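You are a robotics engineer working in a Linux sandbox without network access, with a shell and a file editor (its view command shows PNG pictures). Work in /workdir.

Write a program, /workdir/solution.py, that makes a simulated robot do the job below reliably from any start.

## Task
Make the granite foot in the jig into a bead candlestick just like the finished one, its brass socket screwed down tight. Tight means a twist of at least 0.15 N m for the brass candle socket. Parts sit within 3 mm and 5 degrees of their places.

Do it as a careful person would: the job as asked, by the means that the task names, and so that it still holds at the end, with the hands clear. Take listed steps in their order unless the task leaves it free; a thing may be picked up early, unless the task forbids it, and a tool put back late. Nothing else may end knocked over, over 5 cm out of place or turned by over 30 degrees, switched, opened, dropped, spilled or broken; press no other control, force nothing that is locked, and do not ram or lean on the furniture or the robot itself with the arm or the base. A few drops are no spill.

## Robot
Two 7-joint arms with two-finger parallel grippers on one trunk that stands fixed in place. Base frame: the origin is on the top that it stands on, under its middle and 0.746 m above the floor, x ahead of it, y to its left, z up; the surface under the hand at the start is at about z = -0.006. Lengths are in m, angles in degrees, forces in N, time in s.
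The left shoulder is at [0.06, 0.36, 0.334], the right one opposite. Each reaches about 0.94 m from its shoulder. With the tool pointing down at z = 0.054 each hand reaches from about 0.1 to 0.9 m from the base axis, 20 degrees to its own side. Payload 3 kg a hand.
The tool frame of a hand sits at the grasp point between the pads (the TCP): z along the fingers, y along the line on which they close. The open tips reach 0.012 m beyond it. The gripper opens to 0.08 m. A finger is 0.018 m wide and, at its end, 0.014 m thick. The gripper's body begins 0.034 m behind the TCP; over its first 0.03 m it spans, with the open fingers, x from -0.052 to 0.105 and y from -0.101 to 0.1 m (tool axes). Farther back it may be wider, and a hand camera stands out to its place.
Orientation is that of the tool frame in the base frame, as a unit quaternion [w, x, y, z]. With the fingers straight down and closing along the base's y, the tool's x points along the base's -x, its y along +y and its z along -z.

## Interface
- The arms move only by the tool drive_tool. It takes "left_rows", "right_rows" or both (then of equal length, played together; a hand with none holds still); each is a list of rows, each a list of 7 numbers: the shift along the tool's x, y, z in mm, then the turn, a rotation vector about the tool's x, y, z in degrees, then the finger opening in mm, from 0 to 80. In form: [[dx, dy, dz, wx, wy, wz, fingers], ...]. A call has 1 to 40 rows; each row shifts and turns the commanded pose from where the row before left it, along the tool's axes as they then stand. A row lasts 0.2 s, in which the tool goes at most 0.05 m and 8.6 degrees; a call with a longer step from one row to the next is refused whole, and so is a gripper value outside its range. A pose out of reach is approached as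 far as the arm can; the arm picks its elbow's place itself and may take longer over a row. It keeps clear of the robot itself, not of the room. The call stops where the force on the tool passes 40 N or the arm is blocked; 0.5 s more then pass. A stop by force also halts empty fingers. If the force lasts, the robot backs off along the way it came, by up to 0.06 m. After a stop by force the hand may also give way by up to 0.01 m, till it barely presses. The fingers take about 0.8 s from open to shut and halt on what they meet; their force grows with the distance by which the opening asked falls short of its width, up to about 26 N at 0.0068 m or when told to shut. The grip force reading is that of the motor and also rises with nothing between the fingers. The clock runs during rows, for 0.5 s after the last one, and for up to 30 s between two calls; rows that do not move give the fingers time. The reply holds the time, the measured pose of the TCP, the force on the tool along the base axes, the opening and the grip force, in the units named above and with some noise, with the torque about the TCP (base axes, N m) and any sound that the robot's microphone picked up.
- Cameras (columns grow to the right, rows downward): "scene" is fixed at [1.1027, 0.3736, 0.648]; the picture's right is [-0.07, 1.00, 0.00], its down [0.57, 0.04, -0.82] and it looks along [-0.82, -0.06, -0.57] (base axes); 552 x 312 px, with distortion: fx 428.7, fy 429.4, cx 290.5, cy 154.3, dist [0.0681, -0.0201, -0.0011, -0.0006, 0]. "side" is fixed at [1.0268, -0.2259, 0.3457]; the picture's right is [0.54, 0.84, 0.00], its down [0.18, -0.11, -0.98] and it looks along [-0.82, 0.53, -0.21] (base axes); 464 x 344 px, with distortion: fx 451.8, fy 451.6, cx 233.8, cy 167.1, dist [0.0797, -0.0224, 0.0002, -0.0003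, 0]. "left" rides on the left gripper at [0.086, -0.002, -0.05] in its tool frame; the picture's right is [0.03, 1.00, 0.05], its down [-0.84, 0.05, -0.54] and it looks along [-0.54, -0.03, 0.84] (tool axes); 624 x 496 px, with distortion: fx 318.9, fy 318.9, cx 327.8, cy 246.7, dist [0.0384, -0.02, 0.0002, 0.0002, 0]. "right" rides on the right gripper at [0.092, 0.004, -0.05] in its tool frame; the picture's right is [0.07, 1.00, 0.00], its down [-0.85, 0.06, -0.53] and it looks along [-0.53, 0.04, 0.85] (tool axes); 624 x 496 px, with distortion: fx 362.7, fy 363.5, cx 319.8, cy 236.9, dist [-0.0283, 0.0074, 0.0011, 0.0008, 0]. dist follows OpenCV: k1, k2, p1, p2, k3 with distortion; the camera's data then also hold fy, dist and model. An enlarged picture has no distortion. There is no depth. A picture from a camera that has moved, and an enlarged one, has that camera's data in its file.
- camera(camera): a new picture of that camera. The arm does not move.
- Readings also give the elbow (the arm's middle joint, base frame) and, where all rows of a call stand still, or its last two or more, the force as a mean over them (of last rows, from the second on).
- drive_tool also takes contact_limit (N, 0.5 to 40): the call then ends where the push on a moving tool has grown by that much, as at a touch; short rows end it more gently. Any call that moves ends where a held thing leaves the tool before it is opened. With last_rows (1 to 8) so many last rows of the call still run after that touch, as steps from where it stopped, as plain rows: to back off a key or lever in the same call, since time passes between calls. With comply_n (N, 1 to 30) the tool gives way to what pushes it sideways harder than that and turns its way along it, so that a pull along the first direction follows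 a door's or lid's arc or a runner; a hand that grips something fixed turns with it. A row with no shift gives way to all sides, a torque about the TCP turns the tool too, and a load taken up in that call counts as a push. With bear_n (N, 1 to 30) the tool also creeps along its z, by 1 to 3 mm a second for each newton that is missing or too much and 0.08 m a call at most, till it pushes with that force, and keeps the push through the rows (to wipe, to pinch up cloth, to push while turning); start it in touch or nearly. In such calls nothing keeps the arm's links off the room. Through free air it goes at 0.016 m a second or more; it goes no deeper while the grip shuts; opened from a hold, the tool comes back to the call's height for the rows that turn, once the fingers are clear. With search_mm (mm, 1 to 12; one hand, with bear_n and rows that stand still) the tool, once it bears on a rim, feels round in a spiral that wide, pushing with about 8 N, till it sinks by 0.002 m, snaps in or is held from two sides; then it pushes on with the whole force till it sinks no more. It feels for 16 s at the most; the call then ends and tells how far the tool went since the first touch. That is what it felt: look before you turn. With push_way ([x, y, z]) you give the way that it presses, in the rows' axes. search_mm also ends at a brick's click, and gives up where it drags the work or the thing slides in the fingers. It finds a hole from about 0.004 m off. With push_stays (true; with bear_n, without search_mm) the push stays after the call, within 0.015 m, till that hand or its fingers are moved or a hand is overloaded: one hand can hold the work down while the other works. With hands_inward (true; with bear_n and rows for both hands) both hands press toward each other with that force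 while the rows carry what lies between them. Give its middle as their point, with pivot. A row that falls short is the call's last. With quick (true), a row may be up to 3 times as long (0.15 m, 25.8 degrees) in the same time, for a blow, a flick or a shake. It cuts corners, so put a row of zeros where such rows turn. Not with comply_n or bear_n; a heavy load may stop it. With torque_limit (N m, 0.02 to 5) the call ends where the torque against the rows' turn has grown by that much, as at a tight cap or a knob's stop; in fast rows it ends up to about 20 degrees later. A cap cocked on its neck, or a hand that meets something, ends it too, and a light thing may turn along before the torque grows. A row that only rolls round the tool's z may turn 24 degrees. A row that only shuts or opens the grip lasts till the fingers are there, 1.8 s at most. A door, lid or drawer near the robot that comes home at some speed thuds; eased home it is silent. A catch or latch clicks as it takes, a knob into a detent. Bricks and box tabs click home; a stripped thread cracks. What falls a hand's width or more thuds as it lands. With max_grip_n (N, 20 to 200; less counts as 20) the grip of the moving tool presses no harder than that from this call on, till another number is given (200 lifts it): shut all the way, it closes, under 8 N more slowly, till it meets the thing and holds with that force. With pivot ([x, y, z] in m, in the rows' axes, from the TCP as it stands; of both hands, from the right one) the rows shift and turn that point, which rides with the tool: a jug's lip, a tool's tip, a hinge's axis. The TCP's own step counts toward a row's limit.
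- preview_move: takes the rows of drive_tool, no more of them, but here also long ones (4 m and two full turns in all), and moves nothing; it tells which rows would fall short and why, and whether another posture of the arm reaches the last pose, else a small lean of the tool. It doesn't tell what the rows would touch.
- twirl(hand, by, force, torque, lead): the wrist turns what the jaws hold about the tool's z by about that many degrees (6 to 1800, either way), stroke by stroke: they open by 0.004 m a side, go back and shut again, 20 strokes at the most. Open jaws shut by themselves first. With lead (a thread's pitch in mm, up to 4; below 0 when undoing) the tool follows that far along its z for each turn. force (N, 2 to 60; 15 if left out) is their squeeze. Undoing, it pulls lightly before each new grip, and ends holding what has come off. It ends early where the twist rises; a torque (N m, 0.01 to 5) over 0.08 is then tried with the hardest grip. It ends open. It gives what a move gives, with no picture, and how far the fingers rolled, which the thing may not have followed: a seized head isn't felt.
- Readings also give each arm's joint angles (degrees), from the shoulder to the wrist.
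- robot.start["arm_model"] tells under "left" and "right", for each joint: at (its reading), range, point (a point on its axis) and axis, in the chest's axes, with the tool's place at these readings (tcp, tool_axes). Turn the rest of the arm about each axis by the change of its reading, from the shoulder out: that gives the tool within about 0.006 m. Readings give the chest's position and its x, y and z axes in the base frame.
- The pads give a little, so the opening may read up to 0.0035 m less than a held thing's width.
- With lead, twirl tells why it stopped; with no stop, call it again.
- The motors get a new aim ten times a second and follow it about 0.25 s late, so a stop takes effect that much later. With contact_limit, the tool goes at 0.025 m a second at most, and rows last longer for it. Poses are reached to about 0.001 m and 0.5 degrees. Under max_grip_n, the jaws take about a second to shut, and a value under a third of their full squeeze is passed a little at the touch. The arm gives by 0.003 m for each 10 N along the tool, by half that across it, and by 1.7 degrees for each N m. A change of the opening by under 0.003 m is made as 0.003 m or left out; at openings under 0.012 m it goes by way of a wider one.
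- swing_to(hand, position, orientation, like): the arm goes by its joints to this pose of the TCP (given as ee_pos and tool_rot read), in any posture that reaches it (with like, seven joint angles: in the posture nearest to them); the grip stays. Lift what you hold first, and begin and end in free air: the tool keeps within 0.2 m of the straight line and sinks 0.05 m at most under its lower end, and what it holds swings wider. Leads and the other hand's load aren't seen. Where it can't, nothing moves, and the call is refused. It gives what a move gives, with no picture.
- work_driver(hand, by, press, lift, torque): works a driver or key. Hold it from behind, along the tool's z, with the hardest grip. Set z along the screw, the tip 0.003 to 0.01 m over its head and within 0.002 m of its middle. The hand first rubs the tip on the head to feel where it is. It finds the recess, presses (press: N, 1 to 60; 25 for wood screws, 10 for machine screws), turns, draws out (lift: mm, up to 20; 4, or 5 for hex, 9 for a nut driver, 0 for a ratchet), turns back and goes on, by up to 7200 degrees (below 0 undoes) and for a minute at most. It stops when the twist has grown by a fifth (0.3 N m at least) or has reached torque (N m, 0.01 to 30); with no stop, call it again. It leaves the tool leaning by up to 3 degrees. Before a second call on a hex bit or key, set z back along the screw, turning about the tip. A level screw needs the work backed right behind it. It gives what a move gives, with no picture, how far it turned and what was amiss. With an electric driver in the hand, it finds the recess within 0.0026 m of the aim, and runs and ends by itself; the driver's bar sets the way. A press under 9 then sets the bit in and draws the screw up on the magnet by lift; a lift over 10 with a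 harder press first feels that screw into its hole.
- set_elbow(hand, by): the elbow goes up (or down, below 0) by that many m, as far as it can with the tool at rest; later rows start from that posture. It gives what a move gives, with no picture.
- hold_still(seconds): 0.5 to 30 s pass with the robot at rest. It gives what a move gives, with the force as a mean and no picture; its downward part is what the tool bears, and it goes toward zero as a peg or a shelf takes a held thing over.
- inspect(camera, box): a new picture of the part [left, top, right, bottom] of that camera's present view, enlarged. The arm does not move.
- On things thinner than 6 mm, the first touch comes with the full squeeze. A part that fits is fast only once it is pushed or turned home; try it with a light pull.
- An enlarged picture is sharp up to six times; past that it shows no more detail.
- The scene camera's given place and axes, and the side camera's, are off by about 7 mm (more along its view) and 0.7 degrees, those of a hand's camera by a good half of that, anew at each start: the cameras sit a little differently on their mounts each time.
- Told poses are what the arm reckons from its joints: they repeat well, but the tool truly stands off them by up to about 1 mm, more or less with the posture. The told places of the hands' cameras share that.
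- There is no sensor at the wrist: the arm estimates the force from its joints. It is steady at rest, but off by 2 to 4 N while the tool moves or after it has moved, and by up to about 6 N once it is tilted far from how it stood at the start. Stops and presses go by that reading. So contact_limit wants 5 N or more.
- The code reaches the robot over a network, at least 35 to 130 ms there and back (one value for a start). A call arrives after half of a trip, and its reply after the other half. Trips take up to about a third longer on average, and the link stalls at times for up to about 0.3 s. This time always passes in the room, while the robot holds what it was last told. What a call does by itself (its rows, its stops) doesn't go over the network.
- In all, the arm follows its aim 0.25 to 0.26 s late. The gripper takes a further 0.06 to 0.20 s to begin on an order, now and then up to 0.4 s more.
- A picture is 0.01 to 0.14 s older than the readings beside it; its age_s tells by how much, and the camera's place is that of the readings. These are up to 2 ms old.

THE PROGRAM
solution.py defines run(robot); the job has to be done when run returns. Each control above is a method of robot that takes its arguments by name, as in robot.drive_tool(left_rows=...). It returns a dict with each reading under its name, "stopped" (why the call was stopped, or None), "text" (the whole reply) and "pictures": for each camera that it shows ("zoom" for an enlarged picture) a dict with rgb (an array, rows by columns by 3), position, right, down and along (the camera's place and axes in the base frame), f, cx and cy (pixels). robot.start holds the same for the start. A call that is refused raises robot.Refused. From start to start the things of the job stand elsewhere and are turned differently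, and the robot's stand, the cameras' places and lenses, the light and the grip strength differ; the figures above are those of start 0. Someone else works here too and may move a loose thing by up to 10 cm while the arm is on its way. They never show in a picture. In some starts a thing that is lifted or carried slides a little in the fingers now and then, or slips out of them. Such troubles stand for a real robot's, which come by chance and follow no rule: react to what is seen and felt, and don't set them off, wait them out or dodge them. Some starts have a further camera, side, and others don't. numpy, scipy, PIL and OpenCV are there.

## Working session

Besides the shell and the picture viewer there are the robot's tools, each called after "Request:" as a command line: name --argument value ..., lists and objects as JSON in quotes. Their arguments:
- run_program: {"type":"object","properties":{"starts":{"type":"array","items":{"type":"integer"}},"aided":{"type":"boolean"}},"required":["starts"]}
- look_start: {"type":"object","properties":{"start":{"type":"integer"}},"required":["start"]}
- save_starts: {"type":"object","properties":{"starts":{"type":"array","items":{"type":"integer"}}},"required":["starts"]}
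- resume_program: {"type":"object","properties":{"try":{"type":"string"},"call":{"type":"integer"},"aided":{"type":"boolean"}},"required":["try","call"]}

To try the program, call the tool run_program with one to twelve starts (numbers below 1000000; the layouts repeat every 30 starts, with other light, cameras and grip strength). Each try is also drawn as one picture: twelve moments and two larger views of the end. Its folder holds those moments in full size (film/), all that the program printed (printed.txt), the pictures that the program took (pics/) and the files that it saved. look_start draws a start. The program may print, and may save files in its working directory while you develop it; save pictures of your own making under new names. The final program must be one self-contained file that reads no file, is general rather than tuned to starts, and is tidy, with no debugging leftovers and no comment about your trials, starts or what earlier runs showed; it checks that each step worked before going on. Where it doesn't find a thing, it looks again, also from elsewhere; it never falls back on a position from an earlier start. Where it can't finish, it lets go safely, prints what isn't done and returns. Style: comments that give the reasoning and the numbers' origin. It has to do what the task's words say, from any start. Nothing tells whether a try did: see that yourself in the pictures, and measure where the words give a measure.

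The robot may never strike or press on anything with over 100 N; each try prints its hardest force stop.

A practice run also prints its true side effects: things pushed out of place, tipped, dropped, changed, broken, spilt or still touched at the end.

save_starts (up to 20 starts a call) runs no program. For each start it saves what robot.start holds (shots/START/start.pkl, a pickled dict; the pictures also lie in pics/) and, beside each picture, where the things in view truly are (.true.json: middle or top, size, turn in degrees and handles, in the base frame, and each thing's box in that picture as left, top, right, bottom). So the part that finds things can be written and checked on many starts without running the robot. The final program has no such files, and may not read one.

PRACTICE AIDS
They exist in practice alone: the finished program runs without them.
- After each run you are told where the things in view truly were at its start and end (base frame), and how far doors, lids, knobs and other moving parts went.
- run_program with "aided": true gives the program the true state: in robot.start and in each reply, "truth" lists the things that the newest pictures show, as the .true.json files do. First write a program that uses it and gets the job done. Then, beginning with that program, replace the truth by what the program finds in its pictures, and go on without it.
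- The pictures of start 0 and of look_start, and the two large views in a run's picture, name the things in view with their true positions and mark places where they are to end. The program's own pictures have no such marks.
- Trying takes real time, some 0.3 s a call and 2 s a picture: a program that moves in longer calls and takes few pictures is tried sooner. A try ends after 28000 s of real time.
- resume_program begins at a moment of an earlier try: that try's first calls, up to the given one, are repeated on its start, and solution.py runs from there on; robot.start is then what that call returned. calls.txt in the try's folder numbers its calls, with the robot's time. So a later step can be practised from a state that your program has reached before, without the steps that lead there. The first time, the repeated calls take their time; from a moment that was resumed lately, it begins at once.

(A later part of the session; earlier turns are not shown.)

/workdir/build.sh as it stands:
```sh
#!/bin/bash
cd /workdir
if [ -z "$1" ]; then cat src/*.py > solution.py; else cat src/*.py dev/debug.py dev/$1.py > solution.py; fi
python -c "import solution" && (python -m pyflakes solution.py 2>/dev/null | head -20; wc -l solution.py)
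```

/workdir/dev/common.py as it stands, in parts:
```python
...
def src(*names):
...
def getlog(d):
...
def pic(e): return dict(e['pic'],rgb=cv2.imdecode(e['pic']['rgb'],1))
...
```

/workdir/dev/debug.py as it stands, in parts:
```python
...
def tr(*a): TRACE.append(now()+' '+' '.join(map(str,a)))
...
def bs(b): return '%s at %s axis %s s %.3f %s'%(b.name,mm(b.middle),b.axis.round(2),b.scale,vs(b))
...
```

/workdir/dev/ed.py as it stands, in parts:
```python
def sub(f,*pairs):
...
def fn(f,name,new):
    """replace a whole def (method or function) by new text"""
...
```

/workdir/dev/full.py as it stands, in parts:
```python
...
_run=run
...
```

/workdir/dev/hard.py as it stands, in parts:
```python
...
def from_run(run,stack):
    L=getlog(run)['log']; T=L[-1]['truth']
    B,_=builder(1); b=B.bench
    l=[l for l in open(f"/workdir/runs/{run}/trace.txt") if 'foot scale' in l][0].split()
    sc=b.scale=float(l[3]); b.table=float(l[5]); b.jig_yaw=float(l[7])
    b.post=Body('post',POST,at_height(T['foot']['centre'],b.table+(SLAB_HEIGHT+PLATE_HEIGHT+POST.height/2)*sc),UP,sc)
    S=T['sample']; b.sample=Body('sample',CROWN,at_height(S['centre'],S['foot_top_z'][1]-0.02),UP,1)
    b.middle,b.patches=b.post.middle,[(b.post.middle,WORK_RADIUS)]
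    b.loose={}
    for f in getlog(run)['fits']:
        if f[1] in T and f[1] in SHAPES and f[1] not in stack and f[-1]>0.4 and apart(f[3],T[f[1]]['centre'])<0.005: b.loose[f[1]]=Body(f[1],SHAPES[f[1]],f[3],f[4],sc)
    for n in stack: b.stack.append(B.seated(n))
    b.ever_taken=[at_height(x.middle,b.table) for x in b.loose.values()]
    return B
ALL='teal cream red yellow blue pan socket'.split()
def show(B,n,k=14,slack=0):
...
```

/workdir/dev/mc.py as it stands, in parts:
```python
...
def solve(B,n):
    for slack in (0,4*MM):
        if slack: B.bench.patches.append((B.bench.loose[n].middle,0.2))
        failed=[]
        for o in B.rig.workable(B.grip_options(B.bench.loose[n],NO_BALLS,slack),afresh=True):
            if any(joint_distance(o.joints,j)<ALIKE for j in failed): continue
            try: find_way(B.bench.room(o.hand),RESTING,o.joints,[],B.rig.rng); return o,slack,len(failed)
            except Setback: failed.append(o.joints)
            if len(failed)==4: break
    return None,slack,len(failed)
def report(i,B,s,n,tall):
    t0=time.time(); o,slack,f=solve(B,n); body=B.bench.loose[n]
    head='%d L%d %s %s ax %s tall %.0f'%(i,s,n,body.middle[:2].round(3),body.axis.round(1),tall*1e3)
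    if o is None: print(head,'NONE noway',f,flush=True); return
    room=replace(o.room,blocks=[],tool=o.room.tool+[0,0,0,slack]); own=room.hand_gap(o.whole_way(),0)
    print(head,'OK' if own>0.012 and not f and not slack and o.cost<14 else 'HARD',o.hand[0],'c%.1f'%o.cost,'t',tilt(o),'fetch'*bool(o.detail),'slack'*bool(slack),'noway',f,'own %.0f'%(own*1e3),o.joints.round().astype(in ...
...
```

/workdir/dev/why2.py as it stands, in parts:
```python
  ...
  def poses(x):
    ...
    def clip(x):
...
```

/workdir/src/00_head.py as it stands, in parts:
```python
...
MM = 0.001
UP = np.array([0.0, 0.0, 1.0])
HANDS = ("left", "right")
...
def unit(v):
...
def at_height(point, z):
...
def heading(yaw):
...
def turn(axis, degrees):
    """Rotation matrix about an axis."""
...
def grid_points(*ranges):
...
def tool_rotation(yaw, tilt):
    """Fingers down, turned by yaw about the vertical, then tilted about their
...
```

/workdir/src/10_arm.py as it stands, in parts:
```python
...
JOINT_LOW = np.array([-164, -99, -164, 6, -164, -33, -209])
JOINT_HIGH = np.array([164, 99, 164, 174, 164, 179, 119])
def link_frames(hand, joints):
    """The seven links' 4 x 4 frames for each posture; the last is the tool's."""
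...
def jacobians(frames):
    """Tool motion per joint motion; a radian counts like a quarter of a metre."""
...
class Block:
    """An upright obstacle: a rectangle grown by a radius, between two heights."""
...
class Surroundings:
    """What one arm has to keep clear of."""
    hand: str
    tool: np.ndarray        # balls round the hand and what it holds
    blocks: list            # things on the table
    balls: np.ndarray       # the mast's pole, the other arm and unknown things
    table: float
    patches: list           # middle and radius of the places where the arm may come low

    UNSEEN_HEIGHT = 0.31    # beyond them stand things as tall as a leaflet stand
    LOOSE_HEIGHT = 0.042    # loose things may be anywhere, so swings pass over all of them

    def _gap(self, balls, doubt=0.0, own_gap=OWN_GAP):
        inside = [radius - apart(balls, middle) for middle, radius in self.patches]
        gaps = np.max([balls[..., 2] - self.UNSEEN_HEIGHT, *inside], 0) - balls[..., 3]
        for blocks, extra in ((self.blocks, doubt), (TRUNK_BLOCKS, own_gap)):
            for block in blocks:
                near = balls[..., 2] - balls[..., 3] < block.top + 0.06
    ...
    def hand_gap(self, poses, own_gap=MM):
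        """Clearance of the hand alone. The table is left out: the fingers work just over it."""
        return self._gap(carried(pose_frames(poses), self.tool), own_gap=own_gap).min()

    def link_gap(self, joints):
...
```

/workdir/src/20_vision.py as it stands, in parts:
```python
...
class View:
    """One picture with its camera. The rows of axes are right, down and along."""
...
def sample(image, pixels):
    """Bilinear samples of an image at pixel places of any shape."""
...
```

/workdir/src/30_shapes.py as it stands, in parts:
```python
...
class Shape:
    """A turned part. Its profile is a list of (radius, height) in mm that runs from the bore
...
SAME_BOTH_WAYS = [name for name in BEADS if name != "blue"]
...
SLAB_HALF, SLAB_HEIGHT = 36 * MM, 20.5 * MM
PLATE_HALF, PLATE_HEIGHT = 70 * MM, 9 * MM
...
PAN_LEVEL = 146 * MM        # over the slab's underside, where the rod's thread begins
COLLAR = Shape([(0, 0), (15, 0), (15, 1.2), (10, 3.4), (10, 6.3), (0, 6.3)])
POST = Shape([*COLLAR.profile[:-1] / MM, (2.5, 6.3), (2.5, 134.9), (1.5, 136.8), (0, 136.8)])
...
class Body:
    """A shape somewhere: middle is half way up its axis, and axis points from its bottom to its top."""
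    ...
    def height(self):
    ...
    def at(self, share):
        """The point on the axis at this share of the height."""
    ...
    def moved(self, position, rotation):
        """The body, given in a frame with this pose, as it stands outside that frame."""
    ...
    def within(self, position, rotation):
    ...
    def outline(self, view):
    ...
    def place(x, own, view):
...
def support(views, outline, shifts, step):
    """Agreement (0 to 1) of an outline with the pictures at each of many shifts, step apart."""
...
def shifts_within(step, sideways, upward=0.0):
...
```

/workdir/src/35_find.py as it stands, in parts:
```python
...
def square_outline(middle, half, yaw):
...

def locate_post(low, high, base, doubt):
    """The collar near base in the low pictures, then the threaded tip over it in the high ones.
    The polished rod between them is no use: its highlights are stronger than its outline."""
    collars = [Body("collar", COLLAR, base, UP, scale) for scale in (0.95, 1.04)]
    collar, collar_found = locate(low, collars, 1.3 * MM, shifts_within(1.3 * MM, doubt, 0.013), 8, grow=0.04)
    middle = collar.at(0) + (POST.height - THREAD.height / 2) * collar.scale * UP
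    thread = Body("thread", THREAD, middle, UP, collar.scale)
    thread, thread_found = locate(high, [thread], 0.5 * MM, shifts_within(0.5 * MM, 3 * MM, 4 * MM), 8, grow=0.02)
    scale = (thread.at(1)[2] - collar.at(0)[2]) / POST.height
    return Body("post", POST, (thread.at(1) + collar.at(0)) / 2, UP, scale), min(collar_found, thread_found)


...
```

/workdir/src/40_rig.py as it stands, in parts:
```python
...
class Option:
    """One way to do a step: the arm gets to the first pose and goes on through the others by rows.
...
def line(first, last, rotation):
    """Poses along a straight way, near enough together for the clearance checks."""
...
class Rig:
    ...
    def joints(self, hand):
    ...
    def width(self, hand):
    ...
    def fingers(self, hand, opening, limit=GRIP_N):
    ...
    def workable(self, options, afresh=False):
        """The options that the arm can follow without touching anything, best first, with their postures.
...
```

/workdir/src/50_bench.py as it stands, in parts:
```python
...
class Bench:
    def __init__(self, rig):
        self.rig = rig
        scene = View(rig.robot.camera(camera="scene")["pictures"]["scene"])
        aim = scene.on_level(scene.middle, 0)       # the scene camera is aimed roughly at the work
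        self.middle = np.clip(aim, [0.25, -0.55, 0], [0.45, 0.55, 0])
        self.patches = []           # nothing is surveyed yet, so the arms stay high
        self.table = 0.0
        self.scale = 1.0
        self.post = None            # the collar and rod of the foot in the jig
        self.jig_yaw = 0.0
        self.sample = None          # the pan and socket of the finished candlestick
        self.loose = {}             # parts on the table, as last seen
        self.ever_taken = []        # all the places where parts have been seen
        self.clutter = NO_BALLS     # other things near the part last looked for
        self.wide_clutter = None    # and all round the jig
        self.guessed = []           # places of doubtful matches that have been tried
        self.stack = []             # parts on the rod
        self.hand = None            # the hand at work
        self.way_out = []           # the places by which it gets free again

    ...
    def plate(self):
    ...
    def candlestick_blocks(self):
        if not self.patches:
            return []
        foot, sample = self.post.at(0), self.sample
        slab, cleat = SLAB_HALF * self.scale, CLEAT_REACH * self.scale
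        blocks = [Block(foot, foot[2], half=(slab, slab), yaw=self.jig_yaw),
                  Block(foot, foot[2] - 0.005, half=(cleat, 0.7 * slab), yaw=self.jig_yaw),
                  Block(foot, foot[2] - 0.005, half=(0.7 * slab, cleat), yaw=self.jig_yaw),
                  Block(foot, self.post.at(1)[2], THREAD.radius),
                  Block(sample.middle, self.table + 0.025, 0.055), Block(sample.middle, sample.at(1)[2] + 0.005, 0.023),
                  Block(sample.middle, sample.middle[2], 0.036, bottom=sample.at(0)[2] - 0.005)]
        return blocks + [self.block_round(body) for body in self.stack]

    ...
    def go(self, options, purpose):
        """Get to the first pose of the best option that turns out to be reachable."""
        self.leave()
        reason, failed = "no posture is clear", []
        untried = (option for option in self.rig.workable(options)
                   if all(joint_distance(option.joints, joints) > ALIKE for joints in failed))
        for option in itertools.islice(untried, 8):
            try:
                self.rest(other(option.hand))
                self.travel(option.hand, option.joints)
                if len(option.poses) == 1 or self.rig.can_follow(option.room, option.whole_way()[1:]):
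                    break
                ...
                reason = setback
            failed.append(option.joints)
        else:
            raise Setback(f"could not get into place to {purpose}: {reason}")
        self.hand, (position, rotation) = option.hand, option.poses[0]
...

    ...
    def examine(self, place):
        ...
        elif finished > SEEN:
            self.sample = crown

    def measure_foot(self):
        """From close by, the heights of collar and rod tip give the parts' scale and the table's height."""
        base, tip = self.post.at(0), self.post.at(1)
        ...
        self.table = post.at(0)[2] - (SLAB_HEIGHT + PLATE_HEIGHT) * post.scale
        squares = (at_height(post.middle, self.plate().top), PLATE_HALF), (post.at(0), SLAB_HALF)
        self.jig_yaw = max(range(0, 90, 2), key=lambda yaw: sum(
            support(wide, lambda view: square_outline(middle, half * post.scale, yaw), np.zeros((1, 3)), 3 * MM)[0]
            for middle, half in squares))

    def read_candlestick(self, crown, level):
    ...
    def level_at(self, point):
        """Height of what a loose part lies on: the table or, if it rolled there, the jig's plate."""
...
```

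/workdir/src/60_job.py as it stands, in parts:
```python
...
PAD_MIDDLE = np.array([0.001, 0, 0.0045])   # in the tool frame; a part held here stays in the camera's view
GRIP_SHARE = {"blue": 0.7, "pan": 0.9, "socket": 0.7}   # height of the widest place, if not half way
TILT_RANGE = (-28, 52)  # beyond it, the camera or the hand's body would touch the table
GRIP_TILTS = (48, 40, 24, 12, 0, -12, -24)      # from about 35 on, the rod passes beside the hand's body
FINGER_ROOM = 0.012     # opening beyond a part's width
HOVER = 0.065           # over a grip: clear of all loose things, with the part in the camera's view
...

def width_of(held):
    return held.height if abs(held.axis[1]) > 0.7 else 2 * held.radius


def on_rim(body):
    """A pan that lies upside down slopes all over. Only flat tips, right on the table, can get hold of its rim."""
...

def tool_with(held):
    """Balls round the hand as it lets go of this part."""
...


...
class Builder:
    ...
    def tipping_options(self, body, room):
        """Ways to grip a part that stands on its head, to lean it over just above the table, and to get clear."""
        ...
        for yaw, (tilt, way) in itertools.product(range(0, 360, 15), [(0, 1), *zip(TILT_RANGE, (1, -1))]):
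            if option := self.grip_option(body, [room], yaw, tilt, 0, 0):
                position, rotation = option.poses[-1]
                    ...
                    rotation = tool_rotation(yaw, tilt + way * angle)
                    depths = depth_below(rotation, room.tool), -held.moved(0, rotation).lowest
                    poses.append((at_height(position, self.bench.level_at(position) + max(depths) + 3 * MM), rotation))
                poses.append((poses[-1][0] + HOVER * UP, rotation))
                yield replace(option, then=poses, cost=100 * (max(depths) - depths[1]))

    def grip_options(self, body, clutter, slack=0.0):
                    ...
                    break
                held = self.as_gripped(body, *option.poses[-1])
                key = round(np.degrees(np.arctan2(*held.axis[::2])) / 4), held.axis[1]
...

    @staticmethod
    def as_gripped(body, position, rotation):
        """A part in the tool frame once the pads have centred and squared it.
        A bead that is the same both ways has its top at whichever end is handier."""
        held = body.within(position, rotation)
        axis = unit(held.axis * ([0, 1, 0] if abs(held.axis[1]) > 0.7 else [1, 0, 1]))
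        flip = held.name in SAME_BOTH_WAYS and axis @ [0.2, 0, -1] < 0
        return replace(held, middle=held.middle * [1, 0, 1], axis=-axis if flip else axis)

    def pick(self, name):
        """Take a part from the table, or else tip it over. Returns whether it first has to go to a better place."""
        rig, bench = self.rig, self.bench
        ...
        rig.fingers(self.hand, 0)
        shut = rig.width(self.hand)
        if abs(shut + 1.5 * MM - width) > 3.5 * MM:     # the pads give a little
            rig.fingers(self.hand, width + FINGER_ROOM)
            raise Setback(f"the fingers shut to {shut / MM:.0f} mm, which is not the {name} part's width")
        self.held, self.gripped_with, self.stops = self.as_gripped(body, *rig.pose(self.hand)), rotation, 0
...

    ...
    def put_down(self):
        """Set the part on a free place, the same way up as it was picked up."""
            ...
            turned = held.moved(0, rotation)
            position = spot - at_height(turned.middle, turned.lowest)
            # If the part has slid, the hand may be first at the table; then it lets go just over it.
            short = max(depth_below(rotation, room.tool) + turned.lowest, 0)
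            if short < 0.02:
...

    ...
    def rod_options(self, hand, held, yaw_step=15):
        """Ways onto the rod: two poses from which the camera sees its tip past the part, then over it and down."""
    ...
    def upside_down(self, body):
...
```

```bash
cd /workdir/dev && cat > e.py <<'E'
from ed import *
fn('30','lowest','''
    def reach(self, way):
        """How far along a direction its foremost point lies."""
        slope = [np.linalg.norm(np.cross(self.axis, way)), self.axis @ way]
        return self.at(0) @ way + self.scale * (self.shape.profile @ slope).max()
''')
sub('30','COLLAR = Shape([(0, 0), (15, 0), (15, 1.2), (10, 3.4), (10, 6.3), (0, 6.3)])','COLLAR = Shape([(0, 0), (15.05, 0), (15.05, 1.2), (10.03, 3.4), (10.03, 6.3), (0, 6.3)])')
sub('35','''    The polished rod between them is no use: its highlights are stronger than its outline."""''','''    The polished rod between them is no use: its highlights are stronger than its outline.
    A ridge of the thread can pass for its end, so the rod's length goes by the collar's size."""''',
'''    scale = (thread.at(1)[2] - collar.at(0)[2]) / POST.height
    return Body("post", POST, (thread.at(1) + collar.at(0)) / 2, UP, scale), min(collar_found, thread_found)''',
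'''    middle = at_height((thread.middle + collar.middle) / 2, collar.at(0)[2] + POST.height * collar.scale / 2)
    return Body("post", POST, middle, UP, collar.scale), min(collar_found, thread_found)''')
sub('50','"""From close by, the heights of collar and rod tip give the parts\' scale and the table\'s height."""','"""From close by, the collar gives the parts\' scale and the table\'s height, and the jig\'s edges its turn."""')
sub('10','''    patches: list           # middle and radius of the places where the arm may come low
''','''    patches: list           # middle and radius of the places where the arm may come low
    slack: float = 0.0      # by which the hand is taken to be slimmer than its balls
''','own_gap=own_gap).min()\n','own_gap=own_gap).min() + self.slack\n')
fn('60','width_of','''
def width_of(held):
    return held.reach([0, 1, 0]) + held.reach([0, -1, 0])
''')
sub('60','FINGER_ROOM = 0.012 ','SQUARED = 0.2           # sine of the angle up to which the pads surely square a part that lies askew\nFINGER_ROOM = 0.012 ')
fn('60','grip_option','''
    def grip_option(self, body, room, yaw, tilt, slant, higher):
        """The way down to a part with this turn of the hand, or None if the pads would not hold it.
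        A way that slants gets under the mast's bracket, and a higher grip over the jig's plate."""
        rotation = tool_rotation(yaw, tilt)
        askew = min(abs(body.axis @ rotation[:, 1]), 1)
        widest = body.at(0.5 if askew > SQUARED else GRIP_SHARE.get(body.name, 0.5))
        position = widest - rotation @ PAD_MIDDLE
        tips = np.abs(rotation[2]) @ [0.009, 0, 0.012]
        level = self.bench.level_at(body.middle)
        position[2] = max(position[2], level + tips + 1.5 * MM) + higher
        if position[2] - tips < max(widest[2] - 2.5 * MM, level + 2 * MM) and not (tilt and on_rim(body)):
            held = as_gripped(body, position, rotation)
            return Option(replace(room, tool=np.vstack([tool_with(held), [*PAD_MIDDLE, 0.01]])),
                          line(position + HOVER * (UP + slant * heading(yaw)), position, rotation),
                          1.5 * abs(slant) + 500 * higher + 5 * askew * np.sqrt(1 - askew ** 2), held)
''')
sub('60','self.grip_option(body, [room], yaw','self.grip_option(body, room, yaw','-held.moved(0, rotation).lowest','held.moved(0, rotation).reach(-UP)',
'cost=100 * (max(depths) - depths[1]))','cost=100 * (max(depths) - depths[1]), detail=False)',
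'''            position = spot - at_height(turned.middle, turned.lowest)''','''            position = spot - at_height(turned.middle, -turned.reach(-UP))''','+ turned.lowest, 0)','- turned.reach(-UP), 0)')
fn('60','grip_options','''
    def clear_grips(self, body, room):
        """The grips that leave the hand clear, each with its clearance. In a crowd their range is narrow,
        so more are tried round the roomiest square ones and the roomiest askew ones."""
        lie = np.degrees(np.arctan2(body.axis[1], body.axis[0]))
        grips = grid_points(lie + np.arange(0, 360, 15), GRIP_TILTS, (0, -0.8, 0.8), (0, 4 * MM))
        square, askew = [], []
        for spread in (1, 0.7, 0.5, 0.3):
            for grip in grips:
                if option := self.grip_option(body, room, *grip):
                    tried = askew if option.detail.axis[1] else square
                    tried.append((option.room.hand_gap(option.poses), grip, option))
            roomiest = [heapq.nlargest(30, tried, key=lambda entry: entry[0]) for tried in (square, askew)]
            grips = np.array([grip for _, grip, _ in itertools.chain(*roomiest)] * 5).reshape(-1, 4)
            grips = np.clip(grips + spread * self.rig.rng.normal(0, [8, 8, 0.4, 2 * MM], grips.shape),
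                            [-np.inf, TILT_RANGE[0], -1.2, 0], [np.inf, TILT_RANGE[1], 1.2, 8 * MM])
            grips[:, 1] = np.round(grips[:, 1] / 4) * 4
        return [(gap, option) for gap, _, option in square + askew if gap > 0]

    def grip_options(self, body, clutter, slack=0.0):
        """Ways to grip a lying or standing part. Each is priced with the way onto the rod that it allows;
        one that allows none only serves to fetch the part to a better place."""
        for hand in HANDS:
            room, onward = replace(self.bench.room(hand, without=body.name, clutter=clutter), slack=slack), {}
            if self.upside_down(body):
                yield from self.tipping_options(body, room)
            for gap, option in self.clear_grips(body, room):
                held = option.detail
                key = round(np.degrees(np.arctan2(*held.axis[::2])) / 4), held.axis[1]
                if key not in onward:
                    ways = [] if held.axis[1] else self.rod_options(hand, held, 30)
                    onward[key] = next(self.rig.workable(ways, afresh=True), None)
                direct = onward[key] is not None
                cost = option.cost + (onward[key].cost if direct else 12) + 2 * max(1.5 * slack - gap, 0) / MM
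                yield replace(option, cost=cost, detail=not direct)
''')
fn('60','as_gripped','')
sub('60','def tool_with(held):','''def as_gripped(body, position, rotation):
    """A part in the tool frame once the pads have centred it and, if they can, squared it.
    A bead that is the same both ways has its top at whichever end is handier."""
    held = body.within(position, rotation)
    axis = held.axis if abs(held.axis[1]) > SQUARED else unit(held.axis * [1, 0, 1])
    flip = held.name in SAME_BOTH_WAYS and axis @ [0.2, 0, -1] < 0
    return replace(held, middle=held.middle * [1, 0, 1], axis=-axis if flip else axis)


def tool_with(held):''','self.as_gripped','as_gripped',
'''            width = width_of(as_gripped(body, *option.poses[-1]))
            rig.fingers(self.hand, width + FINGER_ROOM)''','''            held = as_gripped(body, *option.poses[-1])
            rig.fingers(self.hand, width_of(held) + FINGER_ROOM)''',
'''        shut = rig.width(self.hand)
        if abs(shut + 1.5 * MM - width) > 3.5 * MM:     # the pads give a little
            rig.fingers(self.hand, width + FINGER_ROOM)''','''        shut = rig.width(self.hand)
        narrowest = min(2 * held.radius, held.height) if held.axis[1] else width_of(held)   # askew, it may turn
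        if not narrowest - 5 * MM < shut < width_of(held) + 2 * MM:     # the pads give by up to 3.5 mm
            rig.fingers(self.hand, width_of(held) + FINGER_ROOM)''')
E
PYTHONPATH=. python e.py; grep -n "lowest" ../src/*.py; sed -i 's/room=replace(o.room,blocks=\[\],tool=o.room.tool+\[0,0,0,slack\])/room=replace(o.room,blocks=[],slack=0)/' mc.py; cat > t2.py <<'E'
from mc import *
t0=time.time(); B=from_run('044_start97',ALL[:6]); show(B,'socket',4); print(time.time()-t0)
B=from_run('044_start100',ALL[:2]); b=B.bench
old=b.candlestick_blocks
def new():
    k=old(); k[4]=Block(b.sample.middle,b.table+0.023,half=(0.038,0.038),yaw=160); return k
b.candlestick_blocks=new
show(B,'red',5); print(); show(B,'red',5,4*MM)
b.candlestick_blocks=old; print('circle'); show(B,'red',5,4*MM)
b.loose.pop('blue'); print('no blue'); show(B,'red',5)
E
export OMP_NUM_THREADS=1; python t2.py
```

```text
../src/10_arm.py:230:        lowest = (hand[..., 2] - hand[..., 3]).min(1)
../src/10_arm.py:231:        return np.min([self.link_gap(joints), self._gap(hand), lowest - self.table - self.LOOSE_HEIGHT], 0)
../src/50_bench.py:8:NEAR_HEIGHT = 0.43      # the lowest at which the hand passes over everything
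../src/60_job.py:433:        lowest = pan.at(0)[2] + PAN_FLOOR * bench.scale
../src/60_job.py:453:            sunk = min(stroke / 360 * PITCH * MM, socket.at(0)[2] - lowest)
right 5.9 tilt -28  [  21  -34  104  161 -151  -10 -119] above 0 gap 16 way NO 5s
right 6.1 tilt 32  [  24  -42  105  160 -143  -15   61] above 0 gap 20 way NO 5s
right 7.2 tilt 20  [  11  -26  105  160 -154  -11   58] above 0 gap 13 way NO 5s
right 8.5 tilt -4  [ 160   14  -70  162 -136  -15 -173] above 0 gap 12 way 5 1s
30.871785879135132
left 5.3 tilt -28  [ 44  67  46  75 -19  45 -71] above 0 gap 10 way 4 0s
left 5.4 tilt 28  [47 63 37 73 -6 50 94] above 0 gap 14 way 3 0s
left 6.6 tilt -28  [ 47  53  30  80   5  49 -89] above 0.04 gap 16 way 3 0s
left 7.5 tilt -20  [ 33  60  56  80 -32  56 -62] above 0.08 gap 20 way 3 0s
left 8.6 tilt -28  [ 36  48  46  88  -8  45 -68] above 0.12 gap 29 way 3 0s

left 4.5 tilt 32  [55 66 26 59  9 63 76] above 0 gap 21 way 3 0s
left 4.7 tilt -28  [ 47  61  39  80  -9  39 -71] above 0 gap 13 way 4 0s
left 5.0 tilt -20  [ 41  69  51  73 -34  52 -65] above 0 gap 17 way 3 0s
left 5.3 tilt 28  [46 64 38 71 -7 53 91] above 0 gap 24 way 4 0s
left 5.7 tilt -28  [ 51  58  27  76   7  48 -92] above 0 gap 19 way 4 0s
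circle
left 8.6 tilt -28  [ 46  58  37  87  -9  31 -62] above 0 gap 21 way 3 0s
left 11.4 tilt 36  [55 53 21 84 29 39 82] above 0 gap 20 way 3 0s
left 12.3 tilt -20  [ 36  63  48  85 -34  42 -50] above 0 gap 16 way 4 1s
right 12.3 tilt -24  [  73   33  -69  161 -149  -29  -74] above 0 gap 11 way 4 0s
left 14.0 tilt 40  [64 49 13 90 52 31 76] above 0 gap 10 way 4 0s
no blue
right 15.0 tilt -24  [  74   32  -67  159 -153  -30  -68] above 0 gap 21 way 5 1s
```

```bash
cd /workdir/dev && cat > t.py <<'E'
from common import *
src()
import glob,os
for d in sorted(glob.glob('/workdir/runs/0[234]*_start*')):
    r=os.path.basename(d)
    if int(r[:3]) not in (29,32,34,44): continue
    D=getlog(r); L=D['log']; F=[f for f in D['fits'] if f[1]=='sample']
    f=max(F,key=lambda f:f[-1]); T=L[-1]['truth']['sample']
    low=[View(pic(L[i-1]),L[i-1]['err']) for i in f[0]]
    sh=shifts_within(2*MM,0,0.014)
    S=np.array([support(low,lambda v:square_outline(at_height(f[3],SLAB_HEIGHT-0.005),SLAB_HALF*f[5],yaw),sh,3*MM) for yaw in range(0,90,2)])
    y=2*S.max(1).argmax(); e=(y-T['yaw']+45)%90-45
    far=np.abs((np.arange(0,90,2)-y+45)%90-45)>8
    print(r,'err %d'%e,'score %.2f next %.2f'%(S.max(),S.max(1)[far].max()),'size %.1f true %.0f'%(2e3*SLAB_HALF*f[5],T['size'][0]*1e3),end=' | ')
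E
python t.py 2>&1 | tail -60
```

```text
029_start30 err 0 score 0.43 next 0.17 size 68.9 true 68 | 029_start31 err 0 score 0.25 next 0.16 size 67.5 true 67 | 029_start37 err -1 score 0.36 next 0.16 size 75.1 true 76 | 029_start45 err 1 score 0.24 next 0.16 size 77.9 true 78 | 029_start46 err -2 score 0.43 next 0.19 size 68.9 true 68 | 029_start49 err 3 score 0.26 next 0.17 size 68.5 true 69 | 029_start52 err 1 score 0.26 next 0.19 size 74.6 true 76 | 029_start53 err 6 score 0.28 next 0.20 size 69.7 true 68 | 029_start54 err 1 score 0.31 next 0.14 size 70.4 true 71 | 029_start55 err 2 score 0.31 next 0.16 size 70.3 true 72 | 029_start56 err -1 score 0.42 next 0.17 size 70.5 true 70 | 029_start57 err -1 score 0.28 next 0.15 size 69.7 true 70 | 032_start46 err 0 score 0.42 next 0.17 size 68.9 true 68 | 032_start53 err -4 score 0.26 next 0.25 size 69.8 true 68 | 032_start57 err -1 score 0.42 next 0.19 size 69.7 true 70 | 032_start58 err 1 score 0.30 next 0.16 size 72.0 true 74 | 032_start61 err 0 score 0.28 next 0.17 size 67.3 true 67 | 032_start69 err -3 score 0.39 next 0.25 size 68.7 true 68 | 032_start71 err 1 score 0.44 next 0.17 size 73.1 true 72 | 032_start72 err -1 score 0.35 next 0.14 size 69.6 true 69 | 032_start73 err -1 score 0.32 next 0.22 size 78.0 true 78 | 032_start77 err -3 score 0.38 next 0.28 size 67.6 true 67 | 032_start80 err -2 score 0.28 next 0.18 size 66.7 true 67 | 032_start85 err 0 score 0.23 next 0.18 size 72.9 true 72 | 034_start71 err -1 score 0.46 next 0.18 size 73.1 true 72 | 034_start72 err 1 score 0.34 next 0.14 size 69.6 true 69 | 034_start73 err -1 score 0.33 next 0.21 size 78.0 true 78 | 034_start80 err 0 score 0.32 next 0.19 size 66.7 true 67 | 034_start85 err 2 score 0.19 next 0.18 size 70.1 true 72 | 034_start86 err 3 score 0.30 next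 0.13 size 70.6 true 70 | 034_start87 err 1 score 0.35 next 0.15 size 69.7 true 70 | 034_start88 err 3 score 0.26 next 0.15 size 72.2 true 74 | 034_start89 err 0 score 0.41 next 0.21 size 71.5 true 71 | 034_start90 err -2 score 0.30 next 0.17 size 69.1 true 68 | 034_start91 err -2 score 0.29 next 0.20 size 67.4 true 67 | 034_start92 err 1 score 0.38 next 0.18 size 72.1 true 73 | 044_start100 err 0 score 0.37 next 0.17 size 73.2 true 73 | 044_start104 err 1 score 0.56 next 0.21 size 76.9 true 76 | 044_start105 err -1 score 0.24 next 0.16 size 75.6 true 78 | 044_start106 err -2 score 0.29 next 0.15 size 69.0 true 68 | 044_start108 err -1 score 0.24 next 0.13 size 72.0 true 74 | 044_start93 err 0 score 0.22 next 0.15 size 69.5 true 70 | 044_start94 err 0 score 0.30 next 0.16 size 67.8 true 69 | 044_start95 err -2 score 0.31 next 0.17 size 68.9 true 69 | 044_start96 err -3 score 0.37 next 0.17 size 74.0 true 74 | 044_start97 err -3 score 0.32 next 0.17 size 75.0 true 76 | 044_start98 err 4 score 0.31 next 0.19 size 74.8 true 76 | 044_start99 err 1 score 0.40 next 0.17 size 68.6 true 68 | 
```

```bash
cd /workdir/dev && cat > e.py <<'E'
from ed import *
sub('35','''def locate_post(low''','''def square_yaw(views, squares, doubt):
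    """How level squares, given by middle and half width, are turned together. doubt is that about their height."""
    def agreement_at(yaw):
        return sum(support(views, lambda _: square_outline(*square, yaw), shifts_within(2 * MM, 0, doubt), 3 * MM)
                   for square in squares).max()

    return max(range(0, 90, 2), key=agreement_at)


def locate_post(low''')
sub('50','''        squares = (at_height(post.middle, self.plate().top), PLATE_HALF), (post.at(0), SLAB_HALF)
        self.jig_yaw = max(range(0, 90, 2), key=lambda yaw: sum(
            support(wide, lambda view: square_outline(middle, half * post.scale, yaw), np.zeros((1, 3)), 3 * MM)[0]
            for middle, half in squares))
''','''        plate = at_height(post.middle, self.plate().top), PLATE_HALF * post.scale
        self.jig_yaw = square_yaw(wide, [plate, (post.at(0), SLAB_HALF * post.scale)], 0)
''','''            self.sample = crown
''','''            self.sample = crown
            self.sample_yaw = square_yaw(low, [(at_height(crown.middle, SLAB_HEIGHT), SLAB_HALF * crown.scale)], 0.018)
''','''        self.loose = {}  ''','''        self.sample_yaw = 0.0
        self.loose = {}  ''',
'''                  Block(sample.middle, self.table + 0.025, 0.055), Block(sample.middle, sample.at(1)[2] + 0.005, 0.023),
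''','''                  Block(sample.middle, self.table + 0.025, 0.004, (SLAB_HALF * sample.scale,) * 2, self.sample_yaw),
                  Block(sample.middle, sample.at(1)[2] + 0.005, 0.023),
''','''            failed.append(option.joints)
''','''            failed.append(option.joints)
            self.rig.unlucky = np.vstack([self.rig.unlucky, option.joints])
''')
E
PYTHONPATH=. python e.py; sed -i "s/^    b.middle,b.patches=b.post.middle/    b.sample_yaw=S.get('yaw',0)\n&/" hard.py fake.py resume.py; cat > t2.py <<'E'
from mc import *
t0=time.time(); B=from_run('044_start97',ALL[:6]); show(B,'socket',14); print(time.time()-t0)
E
export OMP_NUM_THREADS=1; python t2.py
```

```text
right 5.9 tilt -28  [  21  -34  104  161 -151  -10 -119] above 0 gap 16 way NO 5s
right 6.1 tilt 32  [  24  -42  105  160 -143  -15   61] above 0 gap 20 way NO 5s
right 7.2 tilt 20  [  11  -26  105  160 -154  -11   58] above 0 gap 13 way NO 5s
right 8.5 tilt -4  [ 160   14  -70  162 -136  -15 -173] above 0 gap 12 way 5 1s
right 10.2 tilt -16  [  2 -14 131 164 143  -9 -53] above 0 gap 12 way NO 5s
right 10.6 tilt 24  [  26  -30   87  160 -159  -18   61] above 0.04 gap 9 way NO 5s
left 10.6 tilt 32  [-146  -86  -97  112  -83  114   10] above 0 gap 3 way NO 4s
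right 11.4 tilt 4  [ 129   12  -41  158 -146  -19 -164] above 0 gap 4 way 4 1s
right 12.3 tilt -4  [ 93   8  36 161 147 -16 -50] above 0 gap 4 way NO 5s
right 12.4 tilt -12  [-13 -10 146 163 145 -11 -53] above 0 gap 8 way NO 5s
right 12.9 tilt 20  [  47  -34   83  163 -146  -25   58] above 0.04 gap 6 way NO 5s
left 13.8 tilt -28 fetch [  85   28    4  120   18   56 -155] above 0 gap 13 way 3 0s
left 14.0 tilt 40 fetch [ 83  33   3 113  26  68  25] above 0 gap 16 way 3 0s
left 14.0 tilt 24 fetch [ 76  27  13 124  15  48  34] above 0 gap 19 way 3 0s
62.713329792022705
```

```bash
cd /workdir/dev && cat > e.py <<'E'
from ed import *
fn('40','strain','''
def strain(hand, joints):
    """Cost of postures near a joint's end, near a singularity or with upper arm or forearm twisted."""
    near_end = np.maximum(1 - np.minimum(joints - JOINT_LOW, JOINT_HIGH - joints) / 20, 0)
    weakest = np.linalg.svd(jacobians(link_frames(hand, joints)), compute_uv=False)[:, -1]
    twisted = np.abs(joints[:, [2, 4]]) / [62, 115]
    return (4 * near_end ** 2).sum(1) + 4 * np.maximum(1 - weakest / 0.07, 0) ** 2 + (twisted / 2 + twisted ** 4).sum(1)
''')
E
PYTHONPATH=. python e.py; cat > t2.py <<'E'
from mc import *
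t0=time.time(); B=from_run('044_start97',ALL[:6]); show(B,'socket',4); print(time.time()-t0)
E
export OMP_NUM_THREADS=1; python t2.py; python mc.py "[24,112,442,490,53,65,107,119,143,151,245,389]" | tr -s ' '; cd ..; ./build.sh full; awk 'length>120' src/*.py
```

```text
right 11.2 tilt -4  [ 160   14  -70  162 -136  -15 -173] above 0 gap 12 way 6 1s
right 12.6 tilt 4  [ 132   12  -45  158 -143  -19 -167] above 0 gap 9 way 4 1s
left 13.8 tilt -28 fetch [  85   28    4  120   18   56 -155] above 0 gap 13 way 3 0s
left 14.0 tilt 40 fetch [ 83  33   3 113  26  68  25] above 0 gap 16 way 4 0s
17.513426780700684
24 L11 red [-0.029 -0.118] ax [-0.9 -0.5 0. ] tall 49 HARD l c15.3 t 44 fetch noway 0 own 17 [ 90 31 -1 116 34 70 25] 15s
112 L5 teal [ 0.384 -0.404] ax [ 0.3 -1. 0. ] tall 69 OK l c4.6 t -20 noway 0 own 45 [ 83 66 -26 63 34 37 -14] 9s
442 L16 yellow [0.171 0.224] ax [0.6 0.4 0.7] tall 30 HARD r c16.2 t 0 fetch noway 0 own 35 [ 81 30 -1 117 1 32 -77] 9s
490 L15 red [0.325 0.471] ax [ 0. -0. 1.] tall 31 HARD l c15.0 t -12 fetch noway 0 own 45 [ -8 -2 -14 169 -17 25 -197] 12s
53 L22 teal [ 0.26 -0.388] ax [-0.5 0.9 0. ] tall 22 OK l c7.3 t 40 noway 0 own 13 [ 81 53 -7 94 5 -7 -176] 10s
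65 L5 teal [ 0.396 -0.45 ] ax [-0. 0. 1.] tall 41 OK r c3.0 t 48 noway 0 own 45 [-25 8 -5 160 94 47 16] 10s
107 L3 blue [ 0.203 -0.389] ax [-1. -0. 0.2] tall 55 HARD r c15.0 t 52 fetch noway 0 own 45 [-29 1 25 161 -6 71 -2] 13s
119 L28 blue [ 0.281 -0.379] ax [ 0.4 -0.9 0.2] tall 22 OK l c6.6 t 16 noway 0 own 42 [ 73 45 0 89 1 30 -182] 9s
143 L27 red [ 0.22 -0.332] ax [-1. -0. 0.] tall 37 HARD l c14.4 t -24 fetch noway 0 own 21 [ 61 43 16 102 18 20 -62] 8s
151 L21 yellow [ 0.012 -0.078] ax [-0.2 -0.7 0.7] tall 10 OK l c11.3 t -28 noway 0 own 12 [ 24 82 80 117 -66 96 -131] 13s
2283 solution.pyTraceback (most recent call last):
  File "/workdir/dev/mc.py", line 40, in <module>
    c=case(i)
  File "/workdir/dev/mc.py", line 9, in case
    if hasattr(b,'sample_yaw'): b.sample_yaw=T['sample']['yaw']
                                             ~~~~~~~~~~~^^^^^^^
KeyError: 'yaw'
```

```bash
cd /workdir && sed -i "/hasattr(b,'sample_yaw')/d" dev/mc.py; grep -n "added\|no longer\|!! " runs/044_start97/trace.txt | cut -c1-120 | head -12; echo "dict(run='044_start100',stack=['teal','cream'],do=\"B.add('red')\")" > dev/resume.cfg; cat dev/full.py dev/resume.py > dev/res.py; ./build.sh res
```

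```text
338:181/69 == added teal
383:213/74 !! missed swing right [ 48.  -1.  11. 118.  -2.  88. -50.] now [ 29.  -1.  31. 118.  -1.  88. -50.]
456:254/79 == added cream
540:307/89 == added red
656:355/99 == added yellow
740:401/109 == added blue
860:444/119 == added pan
902:477/125 !! pick<add the socket part is no longer where it was seen
1005:507/134 !! find_way<travel there is no free way for the right arm
1006:507/134 !! find_way<travel there is no free way for the right arm
1007:507/134 !! find_way<travel there is no free way for the left arm
1008:507/134 !! find_way<travel there is no free way for the right arm
2301 solution.py
```

```bash
cd /workdir && cat dev/resume.cfg && ./build.sh res && ls runs | tail -3 && grep -n "" runs/044_start97/calls.txt | awk '$2>470 && $2<485' | cut -c1-100
```

```text
dict(run='044_start100',stack=['teal','cream'],do="B.add('red')")
2301 solution.py
044_start99
045_start100
046_start100
296:296 472.4 s swing_to
297:297 475.2 s swing_to
298:298 476.0 s swing_to
299:299 476.0 s preview_move
300:300 477.6 s drive_tool
301:301 477.7 s inspect
302:302 480.5 s swing_to
303:303 480.6 s inspect
304:304 480.6 s inspect
305:305 480.7 s inspect
306:306 480.8 s inspect
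307:307 484.6 s inspect
```

Request:
resume_program --try "044_start100" --call 189 --aided true

```text
start 100: the program ran to its end; ended at 440 s after 85 calls; force stops 0; side effects: none; picture: runs/047_start100/film.png
truly, at the start (base frame, m): teal clay bead middle [0.387, -0.461, 0.011], turned -170.0 degrees; cream clay bead middle [0.542, -0.349, 0.008], turned -78.0 degrees; red clay bead middle [0.248, -0.321, 0.013], turned -157.0 degrees; yellow clay bead middle [0.209, -0.257, 0.009], turned 42.0 degrees; blue clay bead middle [0.282, -0.381, 0.009], turned -134.0 degrees; enamel drip pan middle [0.432, -0.11, 0.003], turned 21.0 degrees; brass candle socket middle [0.307, -0.174, 0.012], turned -172.0 degrees; sample sign middle [0.306, -0.55, 0.018], turned -157.0 degrees; purple clay bead middle [0.621, -0.475, 0.011], turned 136.0 degrees; finished candlestick middle [0.178, -0.474, 0.091], turned 160.0 degrees; green clay bead middle [0.526, -0.284, 0.013], turned 180.0 degrees; granite foot middle [0.359, -0.262, 0.088], turned 137.0 degrees
truly, at the end (base frame, m): teal clay bead middle [0.359, -0.262, 0.047], turned -160.0 degrees; cream clay bead middle [0.359, -0.262, 0.071], turned -9.0 degrees; red clay bead middle [0.359, -0.262, 0.096], turned -175.0 degrees; yellow clay bead middle [0.209, -0.257, 0.009], turned 42.0 degrees; blue clay bead middle [0.282, -0.381, 0.009], turned -134.0 degrees; enamel drip pan middle [0.432, -0.11, 0.003], turned 21.0 degrees; brass candle socket middle [0.307, -0.174, 0.012], turned -172.0 degrees
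real 131 cpu 33 440/23
```

```bash
cd /workdir/dev && python tr.py 047_start100 2>/dev/null | grep -v "colour\|scan\|clutter\|fit_resting" | cut -c1-170; echo "dict(run='044_start97',stack='teal cream red yellow blue pan'.split(),do=\"B.add('socket')\")" > resume.cfg
```

```text
293/2 went look down left cost 0.6 tilt 33 60 [67. 17. -16. 83. 37. 71. 103.] gap 45.0 
309/13 !! missed swing left [-22. -2. -7. 104. 18. 73. 29.] now [0. -2. -29. 104. 18. 73. 30.]
320/13 went look down right cost 0.8 tilt 33 330 [-21. -50. 3. 157. 8. 105. 10.] gap 45.0 
395/18 feel<go at [261.9 -351.8 80.1] w 45.1 g 0.1 F [0.2, 0.8, 1.6] 
395/18 went grip the red part left cost 8.9 tilt 36 False [69. 48. -2. 82. 48. 54. 70.] gap 2.9 above 0.04
395/18 fingers<pick at [262. -351.7 80.3] w 45.1 g 0.1 F [0.3, 0.9, 1.5] 
401/19 feel<pick at [196.7 -394.6 14.9] w 45.1 g 0.0 F [0.0, 0.6, 0.7] 
403/19 fingers<pick at [196.8 -394.7 14.4] w 31.7 g 16.6 F [-0.4, 0.1, 0.7] 
411/19 went put the red part on the rod left cost 0.7 tilt 37 15 [50. 38. 2. 80. 33. 80. 55.] gap 12.3 
413/21 put_on_rod [19, 20] found 0.74 thread at [359.9 -261.9 162.7] axis [0 0. 1.] s 1.056 err [0.9 -0.9 -1.3]
413/22 locate_held [21] found 0.69 red at [410.9 -274.9 222.3] axis [0 -0.01 1.] s 1.022 err [0.9 0.1 -0.7]
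422/22 feel<put_on_rod at [362.9 -260.8 98.1] w 31.7 g 16.1 F [-0.6, 0.0, 0.5] 
423/22 fingers<release at [362.9 -260.8 98.1] w 43.5 g 0.0 F [-0.5, 0.1, 0.2] 
430/23 on_seat [22] found 0.65 red at [359.2 -262.8 95.4] axis [0 0 1.] s 1.031 err [0.2 -0.8 -0.6]
430/23 == added red
```

Request:
resume_program --try "044_start97" --call 302 --aided true

```text
start 97: the program ran to its end; ended at 615 s after 67 calls; force stops 0; side effects: none; picture: runs/048_start97/film.png
truly, at the start (base frame, m): teal clay bead middle [0.293, 0.085, 0.004], turned -38.0 degrees; cream clay bead middle [0.156, 0.103, 0.001], turned -21.0 degrees; red clay bead middle [0.474, -0.134, 0.005], turned -127.0 degrees; yellow clay bead middle [0.473, 0.077, 0.002], turned -8.0 degrees; blue clay bead middle [0.409, -0.18, 0.002], turned 76.0 degrees; enamel drip pan middle [0.318, 0.204, -0.004], turned 122.0 degrees; brass candle socket middle [0.114, -0.106, 0.005], turned 21.0 degrees; finished candlestick middle [0.558, -0.049, 0.085], turned -77.0 degrees; sample sign middle [0.571, 0.211, 0.011], turned -46.0 degrees; letter o block middle [0.424, -0.603, 0.002], turned -72.0 degrees; letter y block middle [0.337, -0.6, 0.003], turned -87.0 degrees; letter d block middle [0.536, -0.643, 0.003], turned -92.0 degrees; granite foot middle [0.282, -0.047, 0.08], turned -87.0 degrees
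truly, at the end (base frame, m): teal clay bead middle [0.283, -0.047, 0.04], turned -31.0 degrees; cream clay bead middle [0.282, -0.047, 0.063], turned -119.0 degrees; red clay bead middle [0.283, -0.048, 0.088], turned -74.0 degrees; yellow clay bead middle [0.283, -0.047, 0.115], turned 41.0 degrees; blue clay bead middle [0.283, -0.047, 0.137], turned 70.0 degrees; enamel drip pan middle [0.283, -0.047, 0.154], turned 121.0 degrees; brass candle socket middle [0.283, -0.047, 0.175], turned 69.0 degrees
real 213 cpu 44 614/29
```

```bash
cd /workdir/dev && python tr.py 048_start97 2>/dev/null | grep -v "colour\|scan\|clutter\|fit_resting" | cut -c1-170; grep -h "missed swing" ../runs/044_*/trace.txt | cut -c1-140 | head -20
```

```text
483/2 went look down left cost 0.4 tilt 33 30 [53. -19. -10. 121. 28. 89. 70.] gap 45.0 
494/13 went look down left cost 0.3 tilt 33 0 [55. -20. -7. 119. 22. 103. 49.] gap 45.0 
502/19 went look down left cost 0.5 tilt 33 0 [62. -10. 15. 129. 36. 73. 61.] gap 45.0 
546/24 !! missed swing right [101. 2. -56. 134. -100. 12. -124.] now [86. 2. -41. 134. -100. 13. -124.]
551/24 !! missed swing right [159. 13. -86. 158. -143. -28. -204.] now [149. 6. -72. 156. -157. -26. -187.]
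552/24 went grip the socket part right cost 13.3 tilt -4 False [160. 14. -70. 162. -135. -15. -173.] gap 9.5 
554/24 fingers<pick at [19.1 -138.2 75.3] w 41.8 g 0.1 F [2.2, -2.0, 1.5] 
559/25 feel<pick at [15.9 -142.8 10.1] w 41.8 g 0.0 F [-0.9, -0.2, 0.8] 
561/25 fingers<pick at [15.9 -142.9 10.1] w 28.8 g 17.3 F [-1.0, -0.1, 0.7] 
574/25 went put the socket part on the rod right cost 2.2 tilt 67 120 [91. 21. -8. 122. -32. 97. -23.] gap 12.0 
576/27 put_on_rod [25, 26] found 0.54 thread at [282.4 -47.6 155.1] axis [0 0 1.] s 1.031 err [0.4 -0.6 -1.]
576/28 locate_held [27] found 0.51 socket at [267.3 26.7 178.5] axis [0.03 -0.01 1.] s 1.029 err [-0.7 -0.3 -1.5]
600/28 feel_for_hole<put_on_rod at [280.6 -44.3 179.9] w 28.8 g 17.3 F [2.7, -2.3, 9.7] 
602/28 fingers<release at [280.7 -44.4 179.8] w 40.7 g 0.0 F [0.8, -0.7, 2.1] 
606/29 on_seat [28] found 0.58 socket at [282.6 -47.5 174.5] axis [0 0. 1.] s 1.023 err [-0.4 -0.5 -0.5]
606/29 == added socket
69/30 !! missed swing left [  8.  -2.  -0. 116.  10.  63. -71.] now [ -9.  -2.  17. 116.  10.  63. -71.]
89/36 !! missed swing left [-30.  -0.  11. 110.   1.  67. -48.] now [-12.  -0.  -6. 110.   1.  66. -48.]
308/92 !! missed swing left [ 47.  55.  35.  90.  -7.  28. -59.] now [ 62.  -2.   5. 113.  10.  69. -10.]
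321/92 !! missed swing left [ 44.  60.  40.  86. -16.  31. -56.] now [ 57.  16.  14. 105.   3.  58. -23.]
341/92 !! missed swing left [-38.  -2.  15. 109. -18.  87. -50.] now [-20.  -2.  -2. 108. -19.  87. -50.]
354/92 !! missed swing right [ 39.   1. -34. 140. -93.  12. -58.] now [ 20.   1. -16. 140. -93.  13. -58.]
374/92 !! missed swing right [  3.   7.   9. 164. 158. -21. -11.] now [  7.  10.  -0. 157. 115. -16. -12.]
423/97 !! missed swing left [ 45.  64.  44.  79. -30.  42. -50.] now [ 42.  55.  38.  93.  -9.  27. -59.]
459/97 !! missed swing right [  71.   34.  -62.  158. -155.  -30.  -65.] now [ 65. -11. -36. 156. -92. -21. -22.]
476/97 !! missed swing left [51. 52. 31. 94. 43. 18. 82.] now [30. 18. 11. 85. 24. 58. -6.]
526/102 !! missed swing left [ 41.  60.  43.  89. -20.  30. -53.] now [ 42.  56.  39.  92. -12.  29. -59.]
543/102 !! missed swing left [49. 56. 35. 92. 33. 18. 88.] now [60. 44. 13. 98. 66. 30. 65.]
575/102 !! missed swing right [  70.   32.  -63.  158. -153.  -30.  -65.] now [  65.   10.  -56.  157. -154.  -30.  -64.]
616/107 !! missed swing left [  3.   3.   4. 103. -17.  37. -50.] now [-12.   3.  19. 103. -19.  37. -49.]
622/107 !! missed swing left [ 44.  58.  39.  86. -18.  33. -53.] now [ 47.  41.  32. 102. -15.  32. -52.]
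640/107 !! missed swing left [ 48.  55.  33.  88.  -2.  29. -65.] now [ 52.  10.   5. 106.  48.  53.  34.]
642/107 !! missed swing left [ 44.  60.  41.  84. -26.  39. -50.] now [ 46.  44.  29.  89.  -5.  47. -24.]
659/107 !! missed swing left [-33.   0.   8. 104.   0.  72.  18.] now [-15.   0. -11. 104.   0.  73.  18.]
669/107 !! missed swing right [ 17.   0. -38. 121. -81.  31. -48.] now [  3.   0. -23. 121. -81.  32. -48.]
685/107 !! missed swing left [  5.   1.   5. 114.  26.  62.   8.] now [-10.   0.  20. 115.  26.  62.   8.]
```

```bash
cd /workdir && cat > dev/exp_askew.py <<'E'
old=Builder.clear_grips
for name,lo,hi in [('socket',0.6,0.8),('yellow',0.45,0.6),('socket',0.9,1.1),('socket',0.3,0.5),('socket',0.6,0.8)]:
    Builder.clear_grips=lambda s,body,room,lo=lo,hi=hi,old=old:[(g,o) for g,o in old(s,body,room) if lo<abs(o.detail.axis[1])<hi]
    try:
        r=B.pick(name); tr('##',name,r,'held axis',B.held.axis.round(2),'width %.1f'%(width_of(B.held)*1e3),B.rig.width(B.hand))
        B.put_down(); tr('## put',bs(b.loose[name]))
    except (Setback,Slipped) as e:
        tr('## failed',name,repr(e)); B.held=None; B.rig.fingers(B.hand,0.05)
E
echo "dict(run='044_start100',stack=['teal','cream'],do=open('/workdir/dev/exp_askew.py').read())" > dev/resume.cfg
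```

```text
(no output)
```

Request:
resume_program --try "044_start100" --call 189 --aided true

```text
start 100: the program ran to its end; ended at 515 s after 108 calls; force stops 0; side effects: none; picture: runs/049_start100/film.png
truly, at the start (base frame, m): teal clay bead middle [0.387, -0.461, 0.011], turned -170.0 degrees; cream clay bead middle [0.542, -0.349, 0.008], turned -78.0 degrees; red clay bead middle [0.248, -0.321, 0.013], turned -157.0 degrees; yellow clay bead middle [0.209, -0.257, 0.009], turned 42.0 degrees; blue clay bead middle [0.282, -0.381, 0.009], turned -134.0 degrees; enamel drip pan middle [0.432, -0.11, 0.003], turned 21.0 degrees; brass candle socket middle [0.307, -0.174, 0.012], turned -172.0 degrees; sample sign middle [0.306, -0.55, 0.018], turned -157.0 degrees; purple clay bead middle [0.621, -0.475, 0.011], turned 136.0 degrees; finished candlestick middle [0.178, -0.474, 0.091], turned 160.0 degrees; green clay bead middle [0.526, -0.284, 0.013], turned 180.0 degrees; granite foot middle [0.359, -0.262, 0.088], turned 137.0 degrees
truly, at the end (base frame, m): teal clay bead middle [0.359, -0.261, 0.047], turned -160.0 degrees; cream clay bead middle [0.359, -0.262, 0.071], turned -9.0 degrees; red clay bead middle [0.192, -0.396, 0.013], turned -157.0 degrees; yellow clay bead middle [0.209, -0.257, 0.009], turned 42.0 degrees; blue clay bead middle [0.282, -0.381, 0.009], turned -134.0 degrees; enamel drip pan middle [0.432, -0.11, 0.003], turned 21.0 degrees; brass candle socket middle [0.322, -0.053, 0.011], turned -175.0 degrees
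real 326 cpu 116 514/46
```

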